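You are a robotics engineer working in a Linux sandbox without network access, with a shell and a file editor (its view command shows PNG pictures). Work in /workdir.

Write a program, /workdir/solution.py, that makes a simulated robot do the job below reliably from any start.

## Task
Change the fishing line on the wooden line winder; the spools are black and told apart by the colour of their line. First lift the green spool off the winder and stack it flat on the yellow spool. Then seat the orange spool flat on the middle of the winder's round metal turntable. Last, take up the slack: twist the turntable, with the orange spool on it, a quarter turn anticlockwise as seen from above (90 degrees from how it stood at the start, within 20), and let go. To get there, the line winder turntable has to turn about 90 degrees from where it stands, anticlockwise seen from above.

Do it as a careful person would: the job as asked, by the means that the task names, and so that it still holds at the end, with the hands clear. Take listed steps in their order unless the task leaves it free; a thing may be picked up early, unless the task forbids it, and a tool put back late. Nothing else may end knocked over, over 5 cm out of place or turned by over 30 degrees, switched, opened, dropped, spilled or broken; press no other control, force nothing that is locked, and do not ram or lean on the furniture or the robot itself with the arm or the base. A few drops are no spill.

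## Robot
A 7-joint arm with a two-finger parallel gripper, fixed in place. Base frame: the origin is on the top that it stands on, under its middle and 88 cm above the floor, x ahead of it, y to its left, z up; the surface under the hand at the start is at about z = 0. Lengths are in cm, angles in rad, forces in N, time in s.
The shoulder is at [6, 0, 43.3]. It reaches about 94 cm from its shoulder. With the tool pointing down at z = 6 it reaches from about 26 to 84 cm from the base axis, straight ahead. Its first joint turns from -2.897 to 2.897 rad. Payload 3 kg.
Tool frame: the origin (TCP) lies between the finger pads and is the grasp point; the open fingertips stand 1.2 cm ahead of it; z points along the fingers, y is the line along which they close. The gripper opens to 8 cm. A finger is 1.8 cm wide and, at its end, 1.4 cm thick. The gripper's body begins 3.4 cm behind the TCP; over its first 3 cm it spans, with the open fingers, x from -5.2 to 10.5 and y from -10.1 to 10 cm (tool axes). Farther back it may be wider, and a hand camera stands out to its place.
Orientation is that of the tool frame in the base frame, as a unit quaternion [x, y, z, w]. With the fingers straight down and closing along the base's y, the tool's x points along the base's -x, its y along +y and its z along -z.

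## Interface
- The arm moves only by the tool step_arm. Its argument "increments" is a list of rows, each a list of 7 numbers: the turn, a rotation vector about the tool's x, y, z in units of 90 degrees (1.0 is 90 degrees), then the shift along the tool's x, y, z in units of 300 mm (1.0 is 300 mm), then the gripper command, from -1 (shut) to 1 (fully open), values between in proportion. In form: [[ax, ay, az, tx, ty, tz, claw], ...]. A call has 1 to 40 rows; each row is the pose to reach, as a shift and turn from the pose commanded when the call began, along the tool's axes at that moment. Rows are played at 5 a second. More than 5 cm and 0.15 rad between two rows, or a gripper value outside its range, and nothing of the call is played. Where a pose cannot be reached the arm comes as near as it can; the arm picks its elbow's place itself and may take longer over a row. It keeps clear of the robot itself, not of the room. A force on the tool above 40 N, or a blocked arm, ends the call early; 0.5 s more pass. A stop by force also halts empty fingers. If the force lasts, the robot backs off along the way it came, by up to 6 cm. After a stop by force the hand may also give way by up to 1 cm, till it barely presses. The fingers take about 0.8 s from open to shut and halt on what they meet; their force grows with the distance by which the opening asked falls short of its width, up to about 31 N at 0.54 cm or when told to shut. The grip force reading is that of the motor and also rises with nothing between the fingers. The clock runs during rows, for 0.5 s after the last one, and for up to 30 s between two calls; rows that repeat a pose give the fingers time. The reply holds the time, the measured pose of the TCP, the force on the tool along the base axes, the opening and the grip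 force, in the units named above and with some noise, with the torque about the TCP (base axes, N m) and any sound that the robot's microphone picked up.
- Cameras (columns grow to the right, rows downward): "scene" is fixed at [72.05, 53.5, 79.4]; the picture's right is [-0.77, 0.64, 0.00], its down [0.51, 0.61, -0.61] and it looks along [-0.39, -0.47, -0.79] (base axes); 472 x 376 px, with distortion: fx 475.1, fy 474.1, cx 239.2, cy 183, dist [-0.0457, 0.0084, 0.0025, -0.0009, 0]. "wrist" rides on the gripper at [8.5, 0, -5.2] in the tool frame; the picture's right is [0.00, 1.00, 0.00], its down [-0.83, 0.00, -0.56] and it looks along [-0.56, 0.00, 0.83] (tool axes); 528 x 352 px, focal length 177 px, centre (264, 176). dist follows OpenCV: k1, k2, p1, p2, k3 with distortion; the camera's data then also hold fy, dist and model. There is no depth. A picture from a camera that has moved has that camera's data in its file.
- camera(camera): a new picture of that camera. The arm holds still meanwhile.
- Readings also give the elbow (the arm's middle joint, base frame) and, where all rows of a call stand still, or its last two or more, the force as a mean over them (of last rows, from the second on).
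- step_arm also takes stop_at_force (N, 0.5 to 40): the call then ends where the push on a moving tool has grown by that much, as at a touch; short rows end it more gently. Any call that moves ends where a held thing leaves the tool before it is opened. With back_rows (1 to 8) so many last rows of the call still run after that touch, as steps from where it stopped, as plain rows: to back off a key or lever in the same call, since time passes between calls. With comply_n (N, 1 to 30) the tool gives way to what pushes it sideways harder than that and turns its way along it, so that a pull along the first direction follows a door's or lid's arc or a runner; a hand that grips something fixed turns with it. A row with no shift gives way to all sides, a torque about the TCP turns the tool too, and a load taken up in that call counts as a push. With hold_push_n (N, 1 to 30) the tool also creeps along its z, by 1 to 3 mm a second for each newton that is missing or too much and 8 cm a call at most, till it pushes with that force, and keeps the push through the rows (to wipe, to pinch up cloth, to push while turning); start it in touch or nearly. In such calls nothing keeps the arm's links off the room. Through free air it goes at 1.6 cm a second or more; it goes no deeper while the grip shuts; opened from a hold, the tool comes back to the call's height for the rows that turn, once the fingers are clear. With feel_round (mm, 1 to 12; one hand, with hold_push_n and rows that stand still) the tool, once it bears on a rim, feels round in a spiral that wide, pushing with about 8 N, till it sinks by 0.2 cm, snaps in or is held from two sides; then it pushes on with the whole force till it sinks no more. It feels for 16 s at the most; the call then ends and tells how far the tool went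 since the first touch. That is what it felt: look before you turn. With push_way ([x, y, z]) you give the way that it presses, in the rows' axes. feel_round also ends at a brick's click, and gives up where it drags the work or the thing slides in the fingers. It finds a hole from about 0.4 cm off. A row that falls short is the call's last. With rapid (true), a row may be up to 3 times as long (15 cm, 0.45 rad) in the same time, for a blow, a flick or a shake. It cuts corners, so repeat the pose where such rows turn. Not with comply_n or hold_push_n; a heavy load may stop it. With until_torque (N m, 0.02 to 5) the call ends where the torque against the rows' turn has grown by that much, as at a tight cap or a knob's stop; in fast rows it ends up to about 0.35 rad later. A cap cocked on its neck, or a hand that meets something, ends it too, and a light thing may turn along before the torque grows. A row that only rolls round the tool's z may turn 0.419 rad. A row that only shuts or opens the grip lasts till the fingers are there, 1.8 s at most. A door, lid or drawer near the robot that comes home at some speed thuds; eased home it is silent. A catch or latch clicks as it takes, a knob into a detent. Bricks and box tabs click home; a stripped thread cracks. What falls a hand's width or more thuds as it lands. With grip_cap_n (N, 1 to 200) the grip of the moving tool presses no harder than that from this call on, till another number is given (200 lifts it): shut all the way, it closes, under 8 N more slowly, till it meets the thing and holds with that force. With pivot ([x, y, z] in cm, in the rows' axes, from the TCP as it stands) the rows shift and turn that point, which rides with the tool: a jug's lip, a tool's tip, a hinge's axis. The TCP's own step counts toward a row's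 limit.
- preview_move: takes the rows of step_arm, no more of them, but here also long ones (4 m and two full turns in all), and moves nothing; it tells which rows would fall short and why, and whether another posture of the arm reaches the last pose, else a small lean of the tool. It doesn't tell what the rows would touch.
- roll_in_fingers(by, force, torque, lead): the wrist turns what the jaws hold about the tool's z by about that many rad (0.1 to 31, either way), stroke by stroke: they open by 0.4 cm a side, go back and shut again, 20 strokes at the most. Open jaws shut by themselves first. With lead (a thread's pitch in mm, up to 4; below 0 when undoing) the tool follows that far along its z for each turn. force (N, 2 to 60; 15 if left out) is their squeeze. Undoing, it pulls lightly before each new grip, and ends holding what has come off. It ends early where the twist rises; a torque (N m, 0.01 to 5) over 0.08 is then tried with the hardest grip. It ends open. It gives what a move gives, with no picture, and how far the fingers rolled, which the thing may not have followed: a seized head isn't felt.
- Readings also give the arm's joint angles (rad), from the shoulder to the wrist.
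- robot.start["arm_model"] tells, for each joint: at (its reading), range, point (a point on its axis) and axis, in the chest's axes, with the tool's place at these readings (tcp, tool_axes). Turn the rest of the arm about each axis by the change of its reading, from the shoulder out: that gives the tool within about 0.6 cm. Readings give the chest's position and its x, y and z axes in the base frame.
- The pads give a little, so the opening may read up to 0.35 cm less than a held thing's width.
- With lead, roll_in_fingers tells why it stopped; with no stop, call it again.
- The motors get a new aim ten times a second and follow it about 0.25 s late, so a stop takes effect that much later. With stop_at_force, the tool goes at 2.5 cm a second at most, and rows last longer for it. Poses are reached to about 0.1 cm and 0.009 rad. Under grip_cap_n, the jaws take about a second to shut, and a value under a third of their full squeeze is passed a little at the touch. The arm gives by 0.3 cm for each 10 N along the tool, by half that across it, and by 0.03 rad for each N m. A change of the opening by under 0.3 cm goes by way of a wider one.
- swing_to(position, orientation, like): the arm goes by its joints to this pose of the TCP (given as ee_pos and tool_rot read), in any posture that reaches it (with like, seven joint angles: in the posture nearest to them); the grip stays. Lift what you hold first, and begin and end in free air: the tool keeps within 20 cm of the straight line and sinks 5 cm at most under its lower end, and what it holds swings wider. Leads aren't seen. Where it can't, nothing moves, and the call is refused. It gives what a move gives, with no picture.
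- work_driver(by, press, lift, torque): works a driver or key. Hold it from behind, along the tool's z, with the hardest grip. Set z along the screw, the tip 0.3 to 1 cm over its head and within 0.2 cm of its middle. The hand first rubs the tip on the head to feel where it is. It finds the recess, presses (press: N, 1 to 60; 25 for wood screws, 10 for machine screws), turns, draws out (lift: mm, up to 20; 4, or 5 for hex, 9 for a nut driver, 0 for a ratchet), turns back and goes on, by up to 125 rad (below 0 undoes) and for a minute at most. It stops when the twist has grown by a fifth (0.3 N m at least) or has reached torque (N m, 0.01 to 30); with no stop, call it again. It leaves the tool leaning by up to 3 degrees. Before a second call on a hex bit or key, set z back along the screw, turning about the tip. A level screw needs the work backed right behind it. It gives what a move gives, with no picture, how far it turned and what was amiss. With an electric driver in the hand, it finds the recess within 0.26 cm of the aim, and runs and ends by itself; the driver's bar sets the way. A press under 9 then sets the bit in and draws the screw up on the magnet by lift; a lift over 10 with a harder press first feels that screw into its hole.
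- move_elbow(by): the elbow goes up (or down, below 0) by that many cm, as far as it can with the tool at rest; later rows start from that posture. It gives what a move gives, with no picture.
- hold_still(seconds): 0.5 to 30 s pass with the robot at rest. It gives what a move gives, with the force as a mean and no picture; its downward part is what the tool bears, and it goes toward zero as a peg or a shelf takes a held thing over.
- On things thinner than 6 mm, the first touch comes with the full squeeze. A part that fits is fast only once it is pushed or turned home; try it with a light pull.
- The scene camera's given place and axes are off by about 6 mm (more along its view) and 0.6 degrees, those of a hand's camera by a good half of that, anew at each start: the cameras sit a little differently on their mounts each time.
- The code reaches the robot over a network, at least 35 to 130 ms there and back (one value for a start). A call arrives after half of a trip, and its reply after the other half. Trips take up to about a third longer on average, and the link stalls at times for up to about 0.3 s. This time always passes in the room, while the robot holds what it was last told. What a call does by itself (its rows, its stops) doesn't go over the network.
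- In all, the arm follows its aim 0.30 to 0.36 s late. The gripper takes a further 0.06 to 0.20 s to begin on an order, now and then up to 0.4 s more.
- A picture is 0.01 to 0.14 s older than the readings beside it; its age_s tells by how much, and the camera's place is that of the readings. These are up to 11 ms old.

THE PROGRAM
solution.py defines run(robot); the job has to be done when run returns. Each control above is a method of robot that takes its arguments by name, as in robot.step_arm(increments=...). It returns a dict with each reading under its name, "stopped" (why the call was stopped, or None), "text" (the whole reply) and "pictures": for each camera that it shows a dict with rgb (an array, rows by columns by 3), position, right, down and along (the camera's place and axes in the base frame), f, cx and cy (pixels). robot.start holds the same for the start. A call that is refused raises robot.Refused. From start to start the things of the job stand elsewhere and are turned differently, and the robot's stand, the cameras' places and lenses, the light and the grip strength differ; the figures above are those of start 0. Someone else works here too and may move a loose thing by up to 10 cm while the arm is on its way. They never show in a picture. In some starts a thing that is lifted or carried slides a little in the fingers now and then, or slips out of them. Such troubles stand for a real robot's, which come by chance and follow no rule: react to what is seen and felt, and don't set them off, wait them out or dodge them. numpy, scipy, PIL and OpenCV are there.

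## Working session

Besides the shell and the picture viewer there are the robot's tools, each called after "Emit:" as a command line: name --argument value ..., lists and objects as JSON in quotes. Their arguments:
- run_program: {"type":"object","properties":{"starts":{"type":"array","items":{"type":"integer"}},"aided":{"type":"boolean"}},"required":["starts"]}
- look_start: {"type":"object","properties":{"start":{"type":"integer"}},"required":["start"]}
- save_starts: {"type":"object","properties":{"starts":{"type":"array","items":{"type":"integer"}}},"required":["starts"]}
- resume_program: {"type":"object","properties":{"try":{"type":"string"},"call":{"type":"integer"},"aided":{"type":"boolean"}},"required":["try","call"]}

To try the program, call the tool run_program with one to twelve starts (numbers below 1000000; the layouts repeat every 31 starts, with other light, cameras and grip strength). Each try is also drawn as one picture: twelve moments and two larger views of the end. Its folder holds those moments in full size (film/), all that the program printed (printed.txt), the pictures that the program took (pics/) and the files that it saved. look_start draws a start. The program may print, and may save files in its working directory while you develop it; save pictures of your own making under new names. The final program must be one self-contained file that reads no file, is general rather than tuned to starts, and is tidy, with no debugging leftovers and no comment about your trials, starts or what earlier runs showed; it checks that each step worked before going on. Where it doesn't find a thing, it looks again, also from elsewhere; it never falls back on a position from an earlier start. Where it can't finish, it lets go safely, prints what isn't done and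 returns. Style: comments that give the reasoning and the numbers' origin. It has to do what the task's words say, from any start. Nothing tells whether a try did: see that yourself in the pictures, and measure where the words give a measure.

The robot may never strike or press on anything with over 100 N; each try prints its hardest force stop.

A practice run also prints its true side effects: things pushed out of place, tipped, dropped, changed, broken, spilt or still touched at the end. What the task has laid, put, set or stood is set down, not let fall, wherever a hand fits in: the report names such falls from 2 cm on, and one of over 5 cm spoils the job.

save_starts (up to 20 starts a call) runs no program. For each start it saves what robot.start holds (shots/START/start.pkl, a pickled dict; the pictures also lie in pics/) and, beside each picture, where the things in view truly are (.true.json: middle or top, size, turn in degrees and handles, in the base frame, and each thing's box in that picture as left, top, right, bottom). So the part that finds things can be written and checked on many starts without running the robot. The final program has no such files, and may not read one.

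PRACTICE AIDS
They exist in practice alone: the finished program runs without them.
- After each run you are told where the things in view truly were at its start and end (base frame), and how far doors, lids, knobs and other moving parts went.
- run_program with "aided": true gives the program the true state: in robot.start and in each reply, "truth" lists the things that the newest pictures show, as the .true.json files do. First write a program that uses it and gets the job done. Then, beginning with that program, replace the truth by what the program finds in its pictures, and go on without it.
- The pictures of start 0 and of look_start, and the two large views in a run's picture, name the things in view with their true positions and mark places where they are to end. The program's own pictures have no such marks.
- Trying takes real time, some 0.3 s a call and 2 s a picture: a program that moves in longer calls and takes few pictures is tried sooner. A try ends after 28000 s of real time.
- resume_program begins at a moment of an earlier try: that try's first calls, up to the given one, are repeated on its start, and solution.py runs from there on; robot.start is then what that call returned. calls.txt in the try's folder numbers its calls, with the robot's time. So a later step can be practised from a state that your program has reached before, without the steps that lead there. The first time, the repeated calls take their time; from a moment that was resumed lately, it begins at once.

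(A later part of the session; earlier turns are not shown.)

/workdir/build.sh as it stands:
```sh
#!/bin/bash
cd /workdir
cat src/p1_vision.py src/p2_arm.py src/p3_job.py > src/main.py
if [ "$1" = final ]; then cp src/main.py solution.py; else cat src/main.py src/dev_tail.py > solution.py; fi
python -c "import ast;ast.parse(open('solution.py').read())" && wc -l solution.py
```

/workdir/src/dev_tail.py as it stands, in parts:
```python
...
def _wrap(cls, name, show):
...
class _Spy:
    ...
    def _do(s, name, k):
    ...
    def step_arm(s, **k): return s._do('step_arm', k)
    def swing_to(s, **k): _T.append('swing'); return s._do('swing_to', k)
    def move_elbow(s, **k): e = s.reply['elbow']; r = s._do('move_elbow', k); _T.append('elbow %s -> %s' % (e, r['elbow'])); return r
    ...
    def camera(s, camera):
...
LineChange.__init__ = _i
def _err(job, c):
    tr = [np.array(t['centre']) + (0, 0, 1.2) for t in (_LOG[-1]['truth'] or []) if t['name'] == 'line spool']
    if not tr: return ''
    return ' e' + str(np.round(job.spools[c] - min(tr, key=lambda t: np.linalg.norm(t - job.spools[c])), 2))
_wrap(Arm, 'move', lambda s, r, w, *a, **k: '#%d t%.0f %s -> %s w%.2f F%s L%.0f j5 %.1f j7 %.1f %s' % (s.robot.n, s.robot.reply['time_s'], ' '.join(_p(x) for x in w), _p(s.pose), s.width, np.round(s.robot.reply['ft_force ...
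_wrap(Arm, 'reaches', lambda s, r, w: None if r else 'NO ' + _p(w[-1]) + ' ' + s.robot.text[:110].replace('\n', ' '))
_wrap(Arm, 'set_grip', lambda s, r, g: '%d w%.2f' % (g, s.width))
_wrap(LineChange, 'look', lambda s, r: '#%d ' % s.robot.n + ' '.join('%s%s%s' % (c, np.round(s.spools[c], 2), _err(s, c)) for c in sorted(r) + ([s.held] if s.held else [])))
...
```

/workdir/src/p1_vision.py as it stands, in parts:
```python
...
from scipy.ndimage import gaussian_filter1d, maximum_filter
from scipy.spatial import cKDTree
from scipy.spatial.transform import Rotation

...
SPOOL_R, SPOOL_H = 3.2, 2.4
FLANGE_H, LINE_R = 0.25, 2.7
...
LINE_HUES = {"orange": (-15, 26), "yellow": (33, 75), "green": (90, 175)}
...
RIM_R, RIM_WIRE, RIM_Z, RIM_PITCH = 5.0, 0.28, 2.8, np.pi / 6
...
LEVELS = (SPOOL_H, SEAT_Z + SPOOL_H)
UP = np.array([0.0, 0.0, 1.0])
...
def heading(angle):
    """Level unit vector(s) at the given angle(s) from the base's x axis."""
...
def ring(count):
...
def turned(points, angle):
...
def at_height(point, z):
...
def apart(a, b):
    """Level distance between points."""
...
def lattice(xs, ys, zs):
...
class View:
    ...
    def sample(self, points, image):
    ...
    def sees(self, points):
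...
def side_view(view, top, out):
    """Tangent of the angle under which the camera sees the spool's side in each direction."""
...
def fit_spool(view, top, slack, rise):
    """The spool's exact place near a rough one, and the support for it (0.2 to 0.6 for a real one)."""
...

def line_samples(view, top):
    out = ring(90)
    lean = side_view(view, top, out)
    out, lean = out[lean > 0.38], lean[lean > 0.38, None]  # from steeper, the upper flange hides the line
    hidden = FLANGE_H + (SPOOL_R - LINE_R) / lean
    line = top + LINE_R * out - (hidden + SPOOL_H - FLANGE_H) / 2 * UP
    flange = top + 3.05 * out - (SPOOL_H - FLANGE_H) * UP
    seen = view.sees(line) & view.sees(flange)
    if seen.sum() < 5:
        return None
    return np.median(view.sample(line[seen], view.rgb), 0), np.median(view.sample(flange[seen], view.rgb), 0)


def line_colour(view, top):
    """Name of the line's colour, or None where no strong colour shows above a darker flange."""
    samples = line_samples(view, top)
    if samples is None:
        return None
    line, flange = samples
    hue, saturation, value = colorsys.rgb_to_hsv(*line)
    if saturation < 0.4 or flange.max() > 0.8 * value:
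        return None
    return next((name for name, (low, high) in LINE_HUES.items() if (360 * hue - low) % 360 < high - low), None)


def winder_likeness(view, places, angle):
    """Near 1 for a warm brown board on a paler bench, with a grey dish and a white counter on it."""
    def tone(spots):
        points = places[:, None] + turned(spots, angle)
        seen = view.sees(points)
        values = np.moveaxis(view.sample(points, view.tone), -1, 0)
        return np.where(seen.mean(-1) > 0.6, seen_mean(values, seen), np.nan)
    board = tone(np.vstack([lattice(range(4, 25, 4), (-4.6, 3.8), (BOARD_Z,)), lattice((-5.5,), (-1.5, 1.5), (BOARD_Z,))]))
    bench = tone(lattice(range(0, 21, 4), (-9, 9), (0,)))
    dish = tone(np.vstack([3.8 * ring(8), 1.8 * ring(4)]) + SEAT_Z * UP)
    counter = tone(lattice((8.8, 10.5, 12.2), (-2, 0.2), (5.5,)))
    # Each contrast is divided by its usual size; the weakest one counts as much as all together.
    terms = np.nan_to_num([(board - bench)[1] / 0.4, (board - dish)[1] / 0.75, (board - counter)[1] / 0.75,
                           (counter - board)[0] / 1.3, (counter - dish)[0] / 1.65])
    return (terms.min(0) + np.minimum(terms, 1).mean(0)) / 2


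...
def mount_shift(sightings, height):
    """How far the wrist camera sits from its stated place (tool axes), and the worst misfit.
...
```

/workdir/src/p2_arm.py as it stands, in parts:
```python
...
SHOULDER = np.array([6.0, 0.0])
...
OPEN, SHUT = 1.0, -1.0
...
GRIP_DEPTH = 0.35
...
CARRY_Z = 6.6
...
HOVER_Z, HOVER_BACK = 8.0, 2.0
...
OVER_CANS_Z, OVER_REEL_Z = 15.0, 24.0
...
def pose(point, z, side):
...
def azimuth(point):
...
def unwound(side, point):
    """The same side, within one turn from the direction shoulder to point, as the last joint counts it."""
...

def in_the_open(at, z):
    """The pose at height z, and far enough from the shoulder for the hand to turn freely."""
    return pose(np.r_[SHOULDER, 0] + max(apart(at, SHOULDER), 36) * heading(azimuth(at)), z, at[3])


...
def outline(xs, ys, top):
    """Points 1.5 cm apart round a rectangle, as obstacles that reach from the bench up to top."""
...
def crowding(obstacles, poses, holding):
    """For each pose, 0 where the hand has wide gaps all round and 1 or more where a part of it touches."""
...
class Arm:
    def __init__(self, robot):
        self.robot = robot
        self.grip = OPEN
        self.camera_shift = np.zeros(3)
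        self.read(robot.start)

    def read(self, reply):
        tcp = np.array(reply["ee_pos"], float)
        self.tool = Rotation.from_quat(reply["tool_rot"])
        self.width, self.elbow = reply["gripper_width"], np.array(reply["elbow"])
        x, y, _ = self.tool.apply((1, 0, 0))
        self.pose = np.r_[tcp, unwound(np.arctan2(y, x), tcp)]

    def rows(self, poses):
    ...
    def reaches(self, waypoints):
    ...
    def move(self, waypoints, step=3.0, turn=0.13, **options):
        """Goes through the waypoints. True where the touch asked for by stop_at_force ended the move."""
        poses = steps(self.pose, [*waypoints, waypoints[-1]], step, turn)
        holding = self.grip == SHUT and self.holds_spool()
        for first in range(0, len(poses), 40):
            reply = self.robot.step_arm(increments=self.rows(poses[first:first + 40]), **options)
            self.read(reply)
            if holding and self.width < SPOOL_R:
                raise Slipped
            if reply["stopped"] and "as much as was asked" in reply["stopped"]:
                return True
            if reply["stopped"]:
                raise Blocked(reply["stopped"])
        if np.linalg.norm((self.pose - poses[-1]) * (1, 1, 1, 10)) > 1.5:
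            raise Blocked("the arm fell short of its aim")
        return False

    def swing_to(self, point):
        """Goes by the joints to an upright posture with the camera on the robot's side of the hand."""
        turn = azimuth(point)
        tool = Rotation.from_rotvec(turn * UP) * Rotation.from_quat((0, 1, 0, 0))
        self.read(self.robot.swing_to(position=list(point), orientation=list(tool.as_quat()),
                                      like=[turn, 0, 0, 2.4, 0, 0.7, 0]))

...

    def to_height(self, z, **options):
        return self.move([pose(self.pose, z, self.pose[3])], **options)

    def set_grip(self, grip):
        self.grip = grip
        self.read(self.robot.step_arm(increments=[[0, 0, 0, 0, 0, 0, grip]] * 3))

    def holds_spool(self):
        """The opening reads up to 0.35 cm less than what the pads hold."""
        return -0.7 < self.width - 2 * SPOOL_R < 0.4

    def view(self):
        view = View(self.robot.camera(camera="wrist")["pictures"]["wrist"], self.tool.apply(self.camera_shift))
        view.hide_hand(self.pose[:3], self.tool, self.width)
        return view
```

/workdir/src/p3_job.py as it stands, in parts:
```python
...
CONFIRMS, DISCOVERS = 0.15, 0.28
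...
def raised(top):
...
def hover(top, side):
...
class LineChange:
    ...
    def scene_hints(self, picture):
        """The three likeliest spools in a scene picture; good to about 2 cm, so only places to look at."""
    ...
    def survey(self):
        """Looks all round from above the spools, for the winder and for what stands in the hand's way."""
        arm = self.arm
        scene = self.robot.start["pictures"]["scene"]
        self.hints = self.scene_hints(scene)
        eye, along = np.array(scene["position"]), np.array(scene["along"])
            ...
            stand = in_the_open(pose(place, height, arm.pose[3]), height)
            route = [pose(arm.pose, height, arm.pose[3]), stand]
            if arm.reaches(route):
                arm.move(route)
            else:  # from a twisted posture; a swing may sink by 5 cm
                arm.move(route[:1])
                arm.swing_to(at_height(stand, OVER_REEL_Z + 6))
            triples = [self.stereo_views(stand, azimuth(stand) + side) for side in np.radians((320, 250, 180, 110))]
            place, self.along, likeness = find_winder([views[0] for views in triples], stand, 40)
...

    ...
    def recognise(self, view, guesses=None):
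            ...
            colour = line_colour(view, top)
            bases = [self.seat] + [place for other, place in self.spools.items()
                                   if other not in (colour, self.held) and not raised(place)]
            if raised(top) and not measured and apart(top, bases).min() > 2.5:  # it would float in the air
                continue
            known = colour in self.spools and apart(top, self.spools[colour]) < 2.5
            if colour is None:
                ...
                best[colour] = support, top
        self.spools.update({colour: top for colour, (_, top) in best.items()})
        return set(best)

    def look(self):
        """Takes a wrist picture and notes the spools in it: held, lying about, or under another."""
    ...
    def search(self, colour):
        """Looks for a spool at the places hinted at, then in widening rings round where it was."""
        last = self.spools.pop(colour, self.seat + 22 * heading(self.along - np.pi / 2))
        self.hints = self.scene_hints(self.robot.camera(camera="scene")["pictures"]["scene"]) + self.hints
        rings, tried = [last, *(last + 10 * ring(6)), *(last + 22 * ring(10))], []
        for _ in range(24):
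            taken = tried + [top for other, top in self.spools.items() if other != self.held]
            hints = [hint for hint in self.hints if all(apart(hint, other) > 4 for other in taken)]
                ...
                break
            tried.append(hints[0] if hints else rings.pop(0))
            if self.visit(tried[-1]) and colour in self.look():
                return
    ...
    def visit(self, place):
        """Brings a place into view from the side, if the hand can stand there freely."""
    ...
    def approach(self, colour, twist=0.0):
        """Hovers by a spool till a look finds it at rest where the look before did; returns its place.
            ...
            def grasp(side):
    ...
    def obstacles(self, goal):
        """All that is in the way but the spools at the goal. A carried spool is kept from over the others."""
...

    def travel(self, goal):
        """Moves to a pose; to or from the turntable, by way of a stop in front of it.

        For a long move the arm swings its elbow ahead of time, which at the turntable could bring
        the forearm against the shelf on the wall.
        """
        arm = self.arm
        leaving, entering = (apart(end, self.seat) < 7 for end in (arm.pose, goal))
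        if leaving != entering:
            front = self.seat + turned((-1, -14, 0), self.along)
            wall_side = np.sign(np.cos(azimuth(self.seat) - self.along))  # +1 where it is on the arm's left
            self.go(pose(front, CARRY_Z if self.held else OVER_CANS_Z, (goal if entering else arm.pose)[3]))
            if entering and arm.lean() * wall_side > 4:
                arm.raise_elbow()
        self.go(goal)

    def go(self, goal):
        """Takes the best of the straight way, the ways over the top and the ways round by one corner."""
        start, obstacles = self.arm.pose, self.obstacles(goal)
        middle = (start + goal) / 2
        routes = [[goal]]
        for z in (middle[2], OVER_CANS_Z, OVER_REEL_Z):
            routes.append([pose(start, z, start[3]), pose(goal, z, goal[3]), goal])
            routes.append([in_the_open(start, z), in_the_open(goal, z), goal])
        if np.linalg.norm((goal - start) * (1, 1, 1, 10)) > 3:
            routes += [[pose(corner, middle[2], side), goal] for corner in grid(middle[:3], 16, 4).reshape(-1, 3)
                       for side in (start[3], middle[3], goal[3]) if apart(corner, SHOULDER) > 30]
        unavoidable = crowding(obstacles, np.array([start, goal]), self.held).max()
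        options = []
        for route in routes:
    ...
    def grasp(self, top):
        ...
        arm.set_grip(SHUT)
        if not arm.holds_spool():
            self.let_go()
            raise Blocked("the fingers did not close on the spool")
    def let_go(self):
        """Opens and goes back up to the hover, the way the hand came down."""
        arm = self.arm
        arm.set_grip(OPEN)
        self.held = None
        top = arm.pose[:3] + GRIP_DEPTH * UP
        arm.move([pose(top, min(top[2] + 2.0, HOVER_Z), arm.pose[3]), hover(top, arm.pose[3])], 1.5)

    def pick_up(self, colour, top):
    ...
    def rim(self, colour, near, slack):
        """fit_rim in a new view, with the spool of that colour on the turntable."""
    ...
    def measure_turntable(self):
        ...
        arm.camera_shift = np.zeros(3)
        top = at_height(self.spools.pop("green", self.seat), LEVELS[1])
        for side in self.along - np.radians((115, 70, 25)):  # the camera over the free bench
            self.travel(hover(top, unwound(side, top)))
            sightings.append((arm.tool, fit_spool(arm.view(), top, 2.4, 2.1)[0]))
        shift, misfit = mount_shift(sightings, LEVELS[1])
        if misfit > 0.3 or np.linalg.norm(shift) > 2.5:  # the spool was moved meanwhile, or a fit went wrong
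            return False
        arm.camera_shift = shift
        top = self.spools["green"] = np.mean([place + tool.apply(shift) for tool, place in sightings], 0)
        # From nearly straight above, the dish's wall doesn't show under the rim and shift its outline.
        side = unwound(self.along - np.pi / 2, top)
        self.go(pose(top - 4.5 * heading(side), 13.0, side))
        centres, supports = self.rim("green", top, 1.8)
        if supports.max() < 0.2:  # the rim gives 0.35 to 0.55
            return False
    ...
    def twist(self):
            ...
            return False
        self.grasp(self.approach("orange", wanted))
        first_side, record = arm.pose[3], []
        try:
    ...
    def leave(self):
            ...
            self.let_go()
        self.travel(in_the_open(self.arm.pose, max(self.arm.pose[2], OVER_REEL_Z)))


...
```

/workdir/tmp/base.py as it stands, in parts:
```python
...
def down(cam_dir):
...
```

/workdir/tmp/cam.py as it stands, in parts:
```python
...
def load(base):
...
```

Emit:
run_program --starts '[17]' --aided true

```text
start 17: the program ran to its end; ended at 31 s after 28 calls; force stops 0; side effects: none; picture: runs/019_start17/film.png
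truly, at the start (base frame, cm): line spool middle [31.0, 50.0, 3.5], turned 180.0 degrees; line spool middle [-0.8, 31.3, 1.2], turned -82.0 degrees; line spool middle [1.3, 52.0, 1.2], turned -67.0 degrees; line winder's spool seat top [31.0, 50.0, 2.3], turned -90.0 degrees; line winder turntable middle [31.0, 50.0, 2.1], turned to -0.0 degrees (shut 0.0, open 360.0)
truly, at the end (base frame, cm): line spool middle [31.0, 50.0, 3.5], turned 180.0 degrees; line spool middle [-0.8, 31.3, 1.2], turned -82.0 degrees; line spool middle [1.3, 52.0, 1.2], turned -67.0 degrees; line winder's spool seat top [31.0, 50.0, 2.3], turned -90.0 degrees; line winder turntable middle [31.0, 50.0, 2.1], turned to -0.0 degrees (shut 0.0, open 360.0); line winder crank middle [26.1, 31.0, 14.0], turned to -0.0 degrees (shut 0.0, open 360.0); empty can middle [26.4, 75.0, 5.8], turned -30.0 degrees
truly, parts that move: line winder turntable turns from 0 (shut) to 360 (open) degrees: -0 at the start, -0 to -0 on the way, -0 at the end; line winder crank turns from 0 (shut) to 360 (open) degrees: -0 at the start, -0 to -0 on the way, -0 at the end
(80, 14, 165) 17 would fall short: row 6, 7, 8, 9, 10, 11, 12, 13, 14, 15, 16, 17 (row 6: the arm would meet the robot's body; short by 7.5 cm and 
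(80, 14, 178) 18 every row is in reach
(80, 8, 165) 17 would fall short: row 6, 7, 8, 9, 10, 11, 12, 13, 14, 15, 16, 17 (row 6: the arm would meet the robot's body; short by 7.5 cm and 
(80, 8, 178) 18 every row is in reach
(70, 14, 165) 16 would fall short: row 6, 7, 8, 9, 10, 11, 12, 13, 14, 15, 16 (row 6: the arm would meet the robot's body; short by 5.9 cm and 0.12
(70, 14, 178) 17 every row is in reach
(70, 8, 165) 16 would fall short: row 6, 7, 8, 9, 10, 11, 12, 13, 14, 15, 16 (row 6: the arm would meet the robot's body; short by 5.9 cm and 0.12
(70, 8, 178) 17 every row is in reach
(60, 14, 165) 15 would fall short: row 5, 6, 7, 8, 9, 10, 11, 12, 13, 14, 15 (row 5: the arm would meet the robot's body; short by 4.1 cm and 0.122
(60, 14, 178) 16 every row is in reach
(60, 8, 165) 15 would fall short: row 5, 6, 7, 8, 9, 10, 11, 12, 13, 14, 15 (row 5: the arm would meet the robot's body; short by 4.1 cm and 0.122
(60, 8, 178) 16 every row is in reach
at L20.3 [  0.4 -20.1  68.4] [-42.15   1.61  45.15] 278 [ 1.68 -0.76  1.19  2.2   0.72  1.34  0.84] t 5.8
at L14.0 [  9.  -14.2  72.8] [-23.91   1.07  79.78] 318 [ 2.04 -0.68  0.48  1.56  0.35  2.17  0.22] t 10.5
at L14.0 [ 20.2 -14.4  68.8] [-8.03  0.42 80.11] 358 [ 2.4  -0.92  0.16  1.74  0.17  2.31 -0.5 ] t 13.6
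at L5.9 [ 16.4 -16.5  69.5] [-4.7   9.03 80.08] 320 [ 2.16 -0.89  0.06  1.75  0.07  2.27 -0.2 ] t 16.7
at L-0.9 [ 13.  -17.6  70. ] [ 1.39 13.27 79.98] 290 [ 1.96 -0.87 -0.01  1.75 -0.01  2.27  0.03] t 19.6
at L-6.3 [ 11.  -18.8  69.7] [ 7.02 13.82 80.  ] 265 [ 1.8  -0.89 -0.07  1.76 -0.07  2.27  0.22] t 22.3
at L-4.3 [10.1 -2.7 75.5] [10.19 44.03 45.01] 265 [ 1.86 -0.35 -0.35  2.37 -0.14  1.11  0.1 ] t 27.4
at L-1.0 [ 7.5  6.1 75.5] [ 9.69 43.54 27.81] 265 [ 1.83 -0.07 -0.35  2.6  -0.04  0.6   0.03] t 30.5
```

```bash
cd /workdir && for s in 28 11; do echo == $s; grep '^move\|^elbow\|^NOTE\|^survey' runs/012_start$s/trace.txt | sed -n '14,200p' | sed -E 's/^move (#[0-9]+) t[0-9]+ .*-> /\1 /; s/ F\[[^]]*\]//; s/ stop_at_force//' | grep -v hold_push | cut -c1-130; done
```

```text
== 28
survey seat [60.8 10.4  2.3] along 226 {'orange': [46.1, 26.6, 2.4], 'yellow': [22.3, 13.6, 2.4], 'green': [60.4, 9.8, 4.7]}
#28 (51.4 20.8 15.0 111) w7.99 L0 j5 0.0 j7 1.6 
#30 (60.0 11.6 7.9 111) w7.99 L1 j5 0.1 j7 1.4 
#33 (58.6 10.8 8.1 155) w7.99 L-2 j5 -0.2 j7 0.8 
#36 (58.4 9.1 8.0 201) w7.99 L-5 j5 -0.4 j7 0.1
#39 (64.1 6.7 13.0 135) w7.99 L-1 j5 -0.1 j7 0.9 
#43 (58.9 9.9 8.1 180) w7.99 L-4 j5 -0.3 j7 0.4 
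#45 (60.6 9.8 4.2 180) w7.99 L-3 j5 -0.3 j7 0.4
#47 (60.6 9.8 6.6 180) w6.16 L-4 j5 -0.3 j7 0.4 step
#50 (51.4 20.3 6.8 180) w6.16 L-3 j5 -0.3 j7 0.6 
#52 (22.1 13.6 6.4 359) w6.16 L-14 j5 -2.3 j7 -0.6 
#56 (22.8 14.0 6.5 359) w6.16 L-14 j5 -2.3 j7 -0.6 
#58 (22.7 13.9 6.6 359) w6.16 L-14 j5 -2.3 j7 -0.6 
#59 (22.8 14.0 4.4 359) w6.16 L-15 j5 -2.3 j7 -0.6 TOUCH
#61 (24.9 13.9 8.1 359) w7.96 L-11 j5 -2.2 j7 -0.7 
#64 (24.3 13.8 8.0 359) w7.96 L-12 j5 -2.2 j7 -0.7 
#70 (47.9 26.7 7.8 359) w7.96 L-10 j5 -0.8 j7 -2.0 
#72 (46.2 26.8 2.0 359) w7.96 L-9 j5 -1.0 j7 -1.8
#74 (46.1 26.9 6.7 359) w6.14 L-10 j5 -0.9 j7 -1.9 step
#77 (51.5 20.3 6.7 230) w6.14 L-1 j5 -0.1 j7 -0.4 
#79 (60.8 10.0 6.7 230) w6.14 L-2 j5 -0.1 j7 -0.6 
#81 (60.6 10.0 6.6 230) w6.14 L-1 j5 -0.1 j7 -0.6 
#82 (60.6 9.8 4.2 230) w6.14 L-1 j5 -0.1 j7 -0.6 TOUCH
#84 (59.2 8.3 7.9 230) w8.01 L-2 j5 -0.1 j7 -0.6 
#87 (58.7 9.8 7.8 180) w8.01 L2 j5 0.2 j7 0.1
#91 (58.5 9.7 8.0 179) w8.01 L2 j5 0.2 j7 0.1 
#95 (58.6 10.0 8.0 170) w8.01 L3 j5 0.2 j7 0.2 
#97 (60.6 9.8 4.3 170) w8.01 L3 j5 0.2 j7 0.2
#112 (60.6 9.7 4.3 260) w6.16 L-4 j5 -0.4 j7 -1.0 
#114 (60.3 7.8 8.0 260) w7.94 L-5 j5 -0.4 j7 -1.0 
#118 (58.5 9.8 8.0 180) w7.94 L1 j5 0.1 j7 0.1 
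#122 (51.4 20.6 15.1 180) w7.94 L1 j5 0.1 j7 0.4 
#126 (24.2 13.6 8.0 360) w7.94 L-13 j5 -2.2 j7 -0.8 
#129 (34.7 21.6 24.0 360) w7.94 L6 j5 0.4 j7 -2.8 
== 11
survey seat [61.4  9.3  2.3] along 222 {'yellow': [29.1, 9.7, 2.4], 'orange': [29.8, 10.1, 2.4], 'green': [60.3, 8.6, 4.7]}
#28 (52.9 20.3 15.0 106) w8.01 L11 j5 0.7 j7 1.2 
#30 (59.5 10.5 8.0 106) w8.01 L12 j5 0.9 j7 0.9 
#33 (58.7 9.6 8.0 152) w8.01 L10 j5 0.7 j7 0.2
#36 (58.4 8.0 8.0 197) w8.01 L6 j5 0.5 j7 -0.5
#39 (63.8 5.4 12.9 132) w8.01 L10 j5 0.7 j7 0.5
#43 (58.8 9.1 8.1 178) w8.01 L8 j5 0.6 j7 -0.2 
#45 (60.7 8.7 4.3 178) w8.01 L7 j5 0.6 j7 -0.3
#47 (60.8 8.7 6.6 178) w6.20 L8 j5 0.6 j7 -0.2 step
#50 (52.2 21.3 6.8 178) w6.20 L7 j5 0.6 j7 -0.0 
#52 (29.0 9.5 6.4 162) w6.20 L-7 j5 0.8 j7 0.0 
#56 (29.1 10.1 6.6 162) w6.20 L-6 j5 0.8 j7 0.0 
#58 (29.1 10.1 6.6 162) w6.20 L-7 j5 0.8 j7 0.0 
#59 (29.1 10.2 5.4 162) w6.20 L-8 j5 0.7 j7 0.0 TOUCH
#61 (27.3 10.8 8.0 162) w7.98 L-6 j5 0.8 j7 0.1 
#64 (27.3 10.7 7.9 162) w7.98 L-7 j5 0.8 j7 0.1 
#68 (27.4 11.0 8.1 162) w7.98 L-7 j5 0.8 j7 0.1 
#74 (47.6 27.8 7.8 162) w7.98 L8 j5 0.7 j7 0.4 
#78 (47.3 27.6 8.0 162) w7.98 L8 j5 0.7 j7 0.4 
#80 (49.3 27.1 2.1 162) w7.98 L8 j5 0.8 j7 0.3
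#82 (49.2 27.3 6.6 162) w6.21 L9 j5 0.7 j7 0.3 step
#85 (52.2 21.2 6.6 220) w6.21 L5 j5 0.4 j7 -0.6 
#87 (61.0 10.2 6.4 220) w6.21 L5 j5 0.4 j7 -0.8 
#89 (60.8 10.2 6.7 220) w6.21 L5 j5 0.4 j7 -0.8 
#90 (60.7 10.2 5.5 220) w6.21 L5 j5 0.4 j7 -0.8 TOUCH
#92 (59.2 8.9 8.0 220) w7.99 L5 j5 0.4 j7 -0.8 
#95 (60.7 8.2 7.9 270) w7.99 L1 j5 0.1 j7 -1.5 
#99 (60.5 8.3 8.0 271) w7.99 L1 j5 0.1 j7 -1.5 
#103 (58.6 10.2 8.1 180) w7.99 L7 j5 0.6 j7 -0.2 
#105 (60.7 10.3 4.3 180) w7.99 L7 j5 0.6 j7 -0.2
#122 (60.7 10.3 4.2 274) w6.23 L-0 j5 -0.0 j7 -1.4 
#124 (60.8 8.3 8.0 274) w8.00 L-0 j5 -0.0 j7 -1.5 
#128 (60.8 8.5 8.0 270) w8.00 L-0 j5 -0.0 j7 -1.4 
#132 (52.1 21.3 15.1 271) w8.00 L-1 j5 -0.1 j7 -1.1 
#135 (27.4 10.9 7.6 163) w8.00 L-4 j5 0.5 j7 0.3 
#139 (38.1 16.6 24.2 163) w8.00 L-4 j5 -0.2 j7 0.9 
```

```bash
cd /workdir && cat > tmp/moved.py <<'E'
import pickle,sys,numpy as np
for f in sys.argv[1:]:
    try: L=pickle.load(open(f+'/log.pkl','rb'))
    except Exception as e: continue
    L=L['log'] if isinstance(L,dict) else L
    seen=[]; out=[]
    for r in L:
        for t in r.get('truth') or []:
            if t['name'] in('line spool','empty can'):
                c=np.array(t['centre'])
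                if t['name']=='line spool' and np.linalg.norm(c[:2]-np.array(r['p'])[:2])<1.5 and r['w']<7 and r['w']>3: continue
                if all(np.linalg.norm(c-s)>0.5 for s in seen):
                    seen.append(c)
                    if t['name']=='line spool': out.append('#%s %s%s'%(r.get('n'),c.tolist(),' tilt %s'%t['tilt'] if t.get('tilt') else ''))
    print(f,' '.join(out))
E
python tmp/moved.py runs/009* runs/010* runs/012*; grep '^look' runs/012_start11/trace.txt | sed -n '1,8p' | cut -c1-250
```

```text
runs/009_start0 #3 [60.8, 9.9, 3.5] #3 [27.8, 23.5, 1.2] #3 [48.4, 30.5, 1.2] #67 [27.7, 23.6, 3.6]
runs/010_start1 #3 [60.8, 9.9, 3.5] #3 [38.3, 29.8, 1.2] #3 [52.4, 37.8, 1.2] #50 [38.1, 29.9, 3.6] #96 [60.4, 10.4, 3.5]
runs/010_start14 #3 [50.0, -36.0, 3.5] #3 [25.2, -5.0, 1.2] #3 [51.8, -16.7, 1.2]
runs/010_start17 
runs/010_start21 #3 [64.3, 13.4, 3.5] #3 [40.5, 18.7, 1.2] #3 [60.0, 24.8, 1.2]
runs/010_start25 #3 [53.7, 9.9, 3.5] #3 [27.1, 29.6, 1.2] #3 [42.4, 39.7, 1.2] #50 [27.0, 29.6, 3.6]
runs/010_start28 #3 [60.8, 9.9, 3.5] #3 [22.4, 13.9, 1.2] #3 [46.2, 26.9, 1.2] #48 [22.6, 13.9, 3.6]
runs/010_start4 #3 [52.9, 9.0, 3.5] #3 [22.0, 16.3, 1.2] #3 [45.8, 33.0, 1.2] #95 [22.1, 16.4, 3.6] #119 [53.8, 10.1, 3.5]
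runs/010_start6 #3 [36.0, 50.0, 3.5] #3 [15.7, 39.1, 1.2] #3 [23.9, 55.0, 1.2] #45 [15.5, 38.8, 3.6]
runs/012_start11 #4 [60.7, 8.7, 3.5] #4 [29.2, 10.0, 1.2] #4 [49.2, 26.9, 1.2] #65 [29.2, 10.3, 3.6] #96 [60.7, 10.2, 3.5]
runs/012_start14 #4 [50.0, -36.0, 3.5] #4 [25.2, -5.0, 1.2] #4 [51.8, -16.7, 1.2] #76 [41.5, -6.0, 1.2] #101 [47.5, -6.1, 1.2] #165 [25.1, -5.1, 3.6] #186 [51.5, -20.0, 1.2]
runs/012_start17 
runs/012_start21 #4 [64.3, 13.4, 3.5] #4 [40.5, 18.7, 1.2] #4 [60.0, 24.8, 1.2] #61 [40.5, 18.9, 3.6] #65 [56.2, 29.3, 1.2]
runs/012_start28 #4 [60.8, 9.9, 3.5] #4 [22.4, 13.9, 1.2] #4 [46.2, 26.9, 1.2] #65 [22.6, 14.0, 3.6]
runs/012_start35 #4 [52.9, 9.0, 3.5] #4 [22.0, 16.3, 1.2] #4 [45.8, 33.0, 1.2]
look #44 green[60.75  8.85  4.7 ] e[ 0.05  0.15 -0.  ]
look #53 orange[49.63 27.47  2.4 ] e[0.43 0.57 0.  ] yellow[29.2  10.03  2.4 ] e[0.   0.03 0.  ] green[29.1   9.45  6.  ] e[0.1  0.05 0.1 ]
look #57 orange[49.54 27.47  2.4 ] e[0.34 0.57 0.  ] yellow[29.25 10.09  2.4 ] e[0.05 0.09 0.  ] green[29.18 10.12  6.16] e[0.08 0.02 0.06]
look #65 green[29.3  10.43  4.7 ] e[ 0.1   0.13 -0.1 ] yellow[29.16 10.14  2.4 ] e[-0.04  0.14  0.  ]
look #69 green[29.3  10.41  4.7 ] e[ 0.1   0.11 -0.1 ] orange[49.57 27.33  2.4 ] e[0.37 0.43 0.  ] yellow[29.19 10.14  2.4 ] e[-0.01  0.14  0.  ]
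look #75 orange[49.25 26.97  2.4 ] e[0.05 0.07 0.  ]
look #79 orange[49.25 27.04  2.4 ] e[0.05 0.14 0.  ]
look #88 orange[60.92 10.23  5.73] e[-0.08  0.03  0.03]
```

```bash
cd /workdir && python - <<'E'
import re
def sub(path, old, new):
    s=open(path).read()
    assert s.count(old)==1,(path,old[:50],s.count(old))
    open(path,'w').write(s.replace(old,new))
V,A,J='src/p1_vision.py','src/p2_arm.py','src/p3_job.py'
sub(V,"from scipy.spatial import cKDTree\n","from scipy.optimize import least_squares\nfrom scipy.spatial import cKDTree\n")
s=open(V).read()
i=s.index("def line_samples"); j=s.index("def winder_likeness")
s=s[:i]+'''def line_colour(view, top):
    """Name of the line's colour, or None where no strong colour shows above a darker flange."""
    out = ring(90)
    lean = side_view(view, top, out)
    out, lean = out[lean > 0.38], lean[lean > 0.38, None]  # from steeper, the upper flange hides the line
    hidden = FLANGE_H + (SPOOL_R - LINE_R) / lean
    line = top + LINE_R * out - (hidden + SPOOL_H - FLANGE_H) / 2 * UP
    flange = top + 3.05 * out - (SPOOL_H - FLANGE_H) * UP
    seen = view.sees(line) & view.sees(flange)
    if seen.sum() < 5:
        return None
    hue, saturation, value = colorsys.rgb_to_hsv(*np.median(view.sample(line[seen], view.rgb), 0))
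    if saturation < 0.4 or np.median(view.sample(flange[seen], view.rgb), 0).max() > 0.8 * value:
        return None
    return next((name for name, (low, high) in LINE_HUES.items() if (360 * hue - low) % 360 < high - low), None)


'''+s[j:]
open(V,'w').write(s)

sub(A,'''def in_the_open(at, z):
    """The pose at height z, and far enough from the shoulder for the hand to turn freely."""
    return pose(np.r_[SHOULDER, 0] + max(apart(at, SHOULDER), 36) * heading(azimuth(at)), z, at[3])
''','''def from_shoulder(angle, distance, z, side):
    return pose(SHOULDER + distance * heading(angle)[:2], z, side)


def in_the_open(at, z):
    """The pose at height z, and far enough from the shoulder for the hand to turn freely."""
    return from_shoulder(azimuth(at), max(apart(at, SHOULDER), 36), z, at[3])


def round_the_mast():
    """The way out for an arm that reaches round the back of the mast on its own plate.

    The mast stands 30 cm from the shoulder, at 140 degrees. The hand goes out behind it, folds in
    high above the shoulder, passes it on the inside and comes down again on the robot's left.
    """
    legs = ((180, 48, 45, 280), (180, 14, 80, 360), (135, 14, 80, 315), (90, 14, 80, 270), (90, 44, 45, 270))
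    return [from_shoulder(np.radians(angle), distance, z, np.radians(side)) for angle, distance, z, side in legs]
''')
sub(A,'''        self.grip = OPEN
        self.camera_shift = np.zeros(3)
        self.read(robot.start)

    def read(self, reply):
        tcp = np.array(reply["ee_pos"], float)
        self.tool = Rotation.from_quat(reply["tool_rot"])
        self.width, self.elbow = reply["gripper_width"], np.array(reply["elbow"])
        x, y, _ = self.tool.apply((1, 0, 0))
        self.pose = np.r_[tcp, unwound(np.arctan2(y, x), tcp)]
''','''        self.grip, self.holding = OPEN, False
        self.camera_shift = np.zeros(3)
        self.read(robot.start)

    def read(self, reply):
        tcp = np.array(reply["ee_pos"], float)
        self.tool = Rotation.from_quat(reply["tool_rot"])
        self.width, self.joints = reply["gripper_width"], np.array(reply["joint angles"])
        x, y, _ = self.tool.apply((1, 0, 0))
        self.pose = np.r_[tcp, unwound(np.arctan2(y, x), tcp)]
        if self.holding and self.width < SPOOL_R:
            self.holding = False
            raise Slipped
''')
sub(A,'''        holding = self.grip == SHUT and self.holds_spool()
''','')
sub(A,'''            if holding and self.width < SPOOL_R:
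                raise Slipped
''','')
s=open(A).read()
i=s.index("    def swing_to"); j=s.index("    def view")
s=s[:i]+'''    def to_height(self, z, **options):
        return self.move([pose(self.pose, z, self.pose[3])], **options)

    def set_grip(self, grip):
        self.grip, self.holding = grip, False
        self.read(self.robot.step_arm(increments=[[0, 0, 0, 0, 0, 0, grip]] * 3))
        self.holding = -0.7 < self.width - 2 * SPOOL_R < 0.4  # the opening reads up to 0.35 cm too little

    def posture(self, joints):
        """The tool's place and turn at these joint angles, and how far left of the hand's line the elbow is."""
        model, turn, shift, points = self.robot.start["arm_model"], Rotation.identity(), np.zeros(3), []
        for at, axis, point, angle in zip(model["at"], model["axis"], model["point"], joints):
            points.append(turn.apply(point) + shift)
            turn = turn * Rotation.from_rotvec((angle - at) * np.array(axis))
            shift = points[-1] - turn.apply(point)
        tcp = turn.apply(model["tcp"]) + shift
        return tcp, turn, (points[3] - points[0]) @ heading(azimuth(tcp) + np.pi / 2)

    def lean(self):
        return self.posture(self.joints)[2]

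    def lean_to(self, wanted):
        """Swings the elbow sideways as far as the joints allow; in steps of 5 cm the tool strays under 0.5 cm."""
        limits = (np.array(self.robot.start["arm_model"]["range"]) + (0.1, -0.1)).T
        for _ in range(6):
            tcp, turn, lean = self.posture(self.joints)
            aim = lean + np.clip(wanted - lean, -5, 5)

            def misfit(joints):
                new_tcp, new_turn, new_lean = self.posture(joints)
                return np.r_[new_tcp - tcp, 20 * (new_turn * turn.inv()).as_rotvec(), new_lean - aim]
            fit = least_squares(misfit, np.clip(self.joints, *limits), bounds=limits)
            if abs(wanted - lean) < 1.5 or fit.cost > 0.01 or np.abs(fit.x - self.joints).max() > 1:
                return
            self.read(self.robot.swing_to(position=list(self.pose[:3]), orientation=list(self.tool.as_quat()),
                                          like=list(fit.x)))

'''+s[j:]
open(A,'w').write(s)

sub(J,'''            route = [pose(arm.pose, height, arm.pose[3]), stand]
            if arm.reaches(route):
                arm.move(route)
            else:  # from a twisted posture; a swing may sink by 5 cm
                arm.move(route[:1])
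                arm.swing_to(at_height(stand, OVER_REEL_Z + 6))
            triples''','''            routes = ([pose(arm.pose, height, arm.pose[3]), stand],
                      [*round_the_mast(), pose(stand, height, azimuth(stand) + np.pi)])
            route = next(filter(arm.reaches, routes), None)
            if route is None:
                continue
            arm.move(route)
            triples''')
sub(J,'''            bases = [self.seat] + [place for other, place in self.spools.items()
                                   if other not in (colour, self.held) and not raised(place)]
            if raised(top) and not measured and apart(top, bases).min() > 2.5:  # it would float in the air
                continue
''','''            x, y, _ = turned(top - self.seat, -self.along)
            on_board = -6.3 < x < 31 and abs(y) < 5.5
            stacked = any(apart(top, place) < 2.5 and not raised(place) for other, place in self.spools.items()
                          if other not in (colour, self.held))
            if not measured and (not (on_board or stacked) if raised(top) else on_board):  # in the air, or in wood
                continue
''')
sub(J,'''        self.spools.update({colour: top for colour, (_, top) in best.items()})
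        return set(best)
''','''        for colour, (_, top) in best.items():  # what was noted at that place before is no longer there
            self.spools = {other: place for other, place in self.spools.items()
                           if other == self.held or np.linalg.norm(place - top) > 1.5} | {colour: top}
        return set(best) & set(self.spools)
''')
sub(J,'''        """Looks for a spool at the places hinted at, then in widening rings round where it was."""
        last = self.spools.pop(colour, self.seat + 22 * heading(self.along - np.pi / 2))
        self.hints = self.scene_hints(self.robot.camera(camera="scene")["pictures"]["scene"]) + self.hints
        rings, tried = [last, *(last + 10 * ring(6)), *(last + 22 * ring(10))], []
        for _ in range(24):
''','''        """Looks for a spool where it was, at the places hinted at, then in widening rings."""
        tried = [self.spools.pop(colour)] if colour in self.spools else []
        if tried and self.visit(tried[0]) and colour in self.look():
            return
        middle = tried[0] if tried else self.seat + 22 * heading(self.along - np.pi / 2)
        self.hints = self.scene_hints(self.robot.camera(camera="scene")["pictures"]["scene"]) + self.hints
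        rings = [*(middle + 10 * ring(6)), *(middle + 22 * ring(10))]
        for _ in range(24):
''')
sub(J,'''            tried.append(hints[0] if hints else rings.pop(0))
''','''            tried.append(min(hints, key=lambda hint: apart(hint, middle)) if hints else rings.pop(0))
''')
s=open(J).read()
i=s.index("    def travel"); j=s.index("    def go(")
s=s[:i]+'''    def travel(self, goal):
        """Moves to a pose; to or from the turntable, by way of a stop in front of it.

        For a long move the arm swings its elbow ahead of time, which at the turntable could bring
        the forearm against the shelf on the wall.
        """
        arm = self.arm
        leaving, entering = (apart(end, self.seat) < 7 for end in (arm.pose, goal))
        if leaving != entering:
            z, side = CARRY_Z if self.held else OVER_CANS_Z, (goal if entering else arm.pose)[3]
            fronts = self.seat + turned(lattice((-1, -7, 5), (-14, -20, -26), (0,)), self.along)
            fronts = np.array([pose(front, z, side) for front in fronts])
            self.go(fronts[np.maximum(crowding(self.obstacles(self.seat), fronts, self.held), 0.1).argmin()])
        if entering:
            self.mind_elbow(goal[3] - arm.pose[3])
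        self.go(goal)

    def mind_elbow(self, turn):
        """Leans the elbow so that it stays on the side away from the wall while the hand turns that far.

        The arm shares a turn among its joints, which takes the elbow 4.5 cm to the right for each
        rad anticlockwise. Over the turntable, 5 cm toward the wall brings the forearm to the shelf.
        """
        away = -np.sign(np.cos(azimuth(self.seat) - self.along))  # +1 where the free side is the arm's left
        needed = 3 + max(4.5 * turn * away, 0)
        if self.arm.lean() * away < needed:
            self.arm.lean_to((needed + 4) * away)

'''+s[j:]
open(J,'w').write(s)
sub(J,'''        if not arm.holds_spool():
''','''        if not arm.holding:
''')
sub(J,'''        """Opens and goes back up to the hover, the way the hand came down."""
        arm = self.arm
        arm.set_grip(OPEN)
        self.held = None
        top = arm.pose[:3] + GRIP_DEPTH * UP
        arm.move([pose(top, min(top[2] + 2.0, HOVER_Z), arm.pose[3]), hover(top, arm.pose[3])], 1.5)
''','''        self.arm.set_grip(OPEN)
        self.held = None
        self.arm.to_height(HOVER_Z, step=1.5)
''')
sub(J,'''        top = at_height(self.spools.pop("green", self.seat), LEVELS[1])
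        for side in self.along - np.radians((115, 70, 25)):  # the camera over the free bench
            self.travel(hover(top, unwound(side, top)))
            sightings.append((arm.tool, fit_spool(arm.view(), top, 2.4, 2.1)[0]))
        shift, misfit = mount_shift(sightings, LEVELS[1])
        if misfit > 0.3 or np.linalg.norm(shift) > 2.5:  # the spool was moved meanwhile, or a fit went wrong
            return False
        arm.camera_shift = shift
        top = self.spools["green"] = np.mean([place + tool.apply(shift) for tool, place in sightings], 0)
        # From nearly straight above, the dish's wall doesn't show under the rim and shift its outline.
        side = unwound(self.along - np.pi / 2, top)
        self.go(pose(top - 4.5 * heading(side), 13.0, side))
        centres, supports = self.rim("green", top, 1.8)
''','''        top = self.spools.setdefault("green", self.seat + SPOOL_H * UP)
        top = at_height(top, LEVELS[1] if raised(top) else LEVELS[0])
        for side in self.along - np.radians((115, 70, 25)):  # the camera over the free bench
            self.travel(hover(top, unwound(side, top)))
            sightings.append((arm.tool, *fit_spool(arm.view(), top, 2.4, 2.1)))
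        shift, misfit = mount_shift([sighting[:2] for sighting in sightings], top[2])
        if misfit > 0.3 or np.linalg.norm(shift) > 2.5 or min(support for _, _, support in sightings) < CONFIRMS:
            self.search("green")  # it was moved meanwhile, or a fit went wrong
            return False
        arm.camera_shift = shift
        self.spools["green"] = np.mean([place + tool.apply(shift) for tool, place, _ in sightings], 0)
        near = self.spools["green"] if apart(top, self.seat) < RIM_R else self.seat
        # From nearly straight above, the dish's wall doesn't show under the rim and shift its outline.
        side = unwound(self.along - np.pi / 2, near)
        self.travel(pose(near - 4.5 * heading(side), 13.0, side))
        centres, supports = self.rim("green", near, 1.8)
''')
sub(J,'''        self.grasp(self.approach("orange", wanted))
''','''        top = self.approach("orange", wanted)
        self.mind_elbow(wanted)
        self.grasp(top)
''')
sub(J,'''        self.travel(in_the_open(self.arm.pose, max(self.arm.pose[2], OVER_REEL_Z)))
''','''        if self.seat is not None:  # without the winder found, the hand has not come down
            self.travel(in_the_open(self.arm.pose, OVER_REEL_Z))
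''')
D='src/dev_tail.py'
sub(D,"L%.0f j5","L%.0f W%.0f j5")
sub(D,"s.lean(), s.robot.reply['joint angles'][4]","s.lean(), _w(s), s.robot.reply['joint angles'][4]")
sub(D,"def _err(job, c):","""def _w(arm):
    j = arm.robot.job
    return 0 if j.seat is None else turned(np.array(arm.robot.reply['elbow']) - j.seat, -j.along)[1]
def _err(job, c):""")
sub(D,"_T.append('swing'); return s._do('swing_to', k)","return s._do('swing_to', k)")
sub(D,"_wrap(Arm, 'set_grip'","_wrap(Arm, 'lean_to', lambda s, r, w: '%.1f -> %.1f W%.0f' % (w, s.lean(), _w(s)))\n_wrap(Arm, 'set_grip'")
E
./build.sh && python --version
```

```text
1037 solution.py
Python 3.13.15
```

```bash
cd /workdir && sed -i 's/        self.arm.to_height(HOVER_Z, step=1.5)/        self.arm.to_height(max(self.arm.pose[2], HOVER_Z), step=1.5)/' src/p3_job.py && ./build.sh
```

```text
1037 solution.py
```

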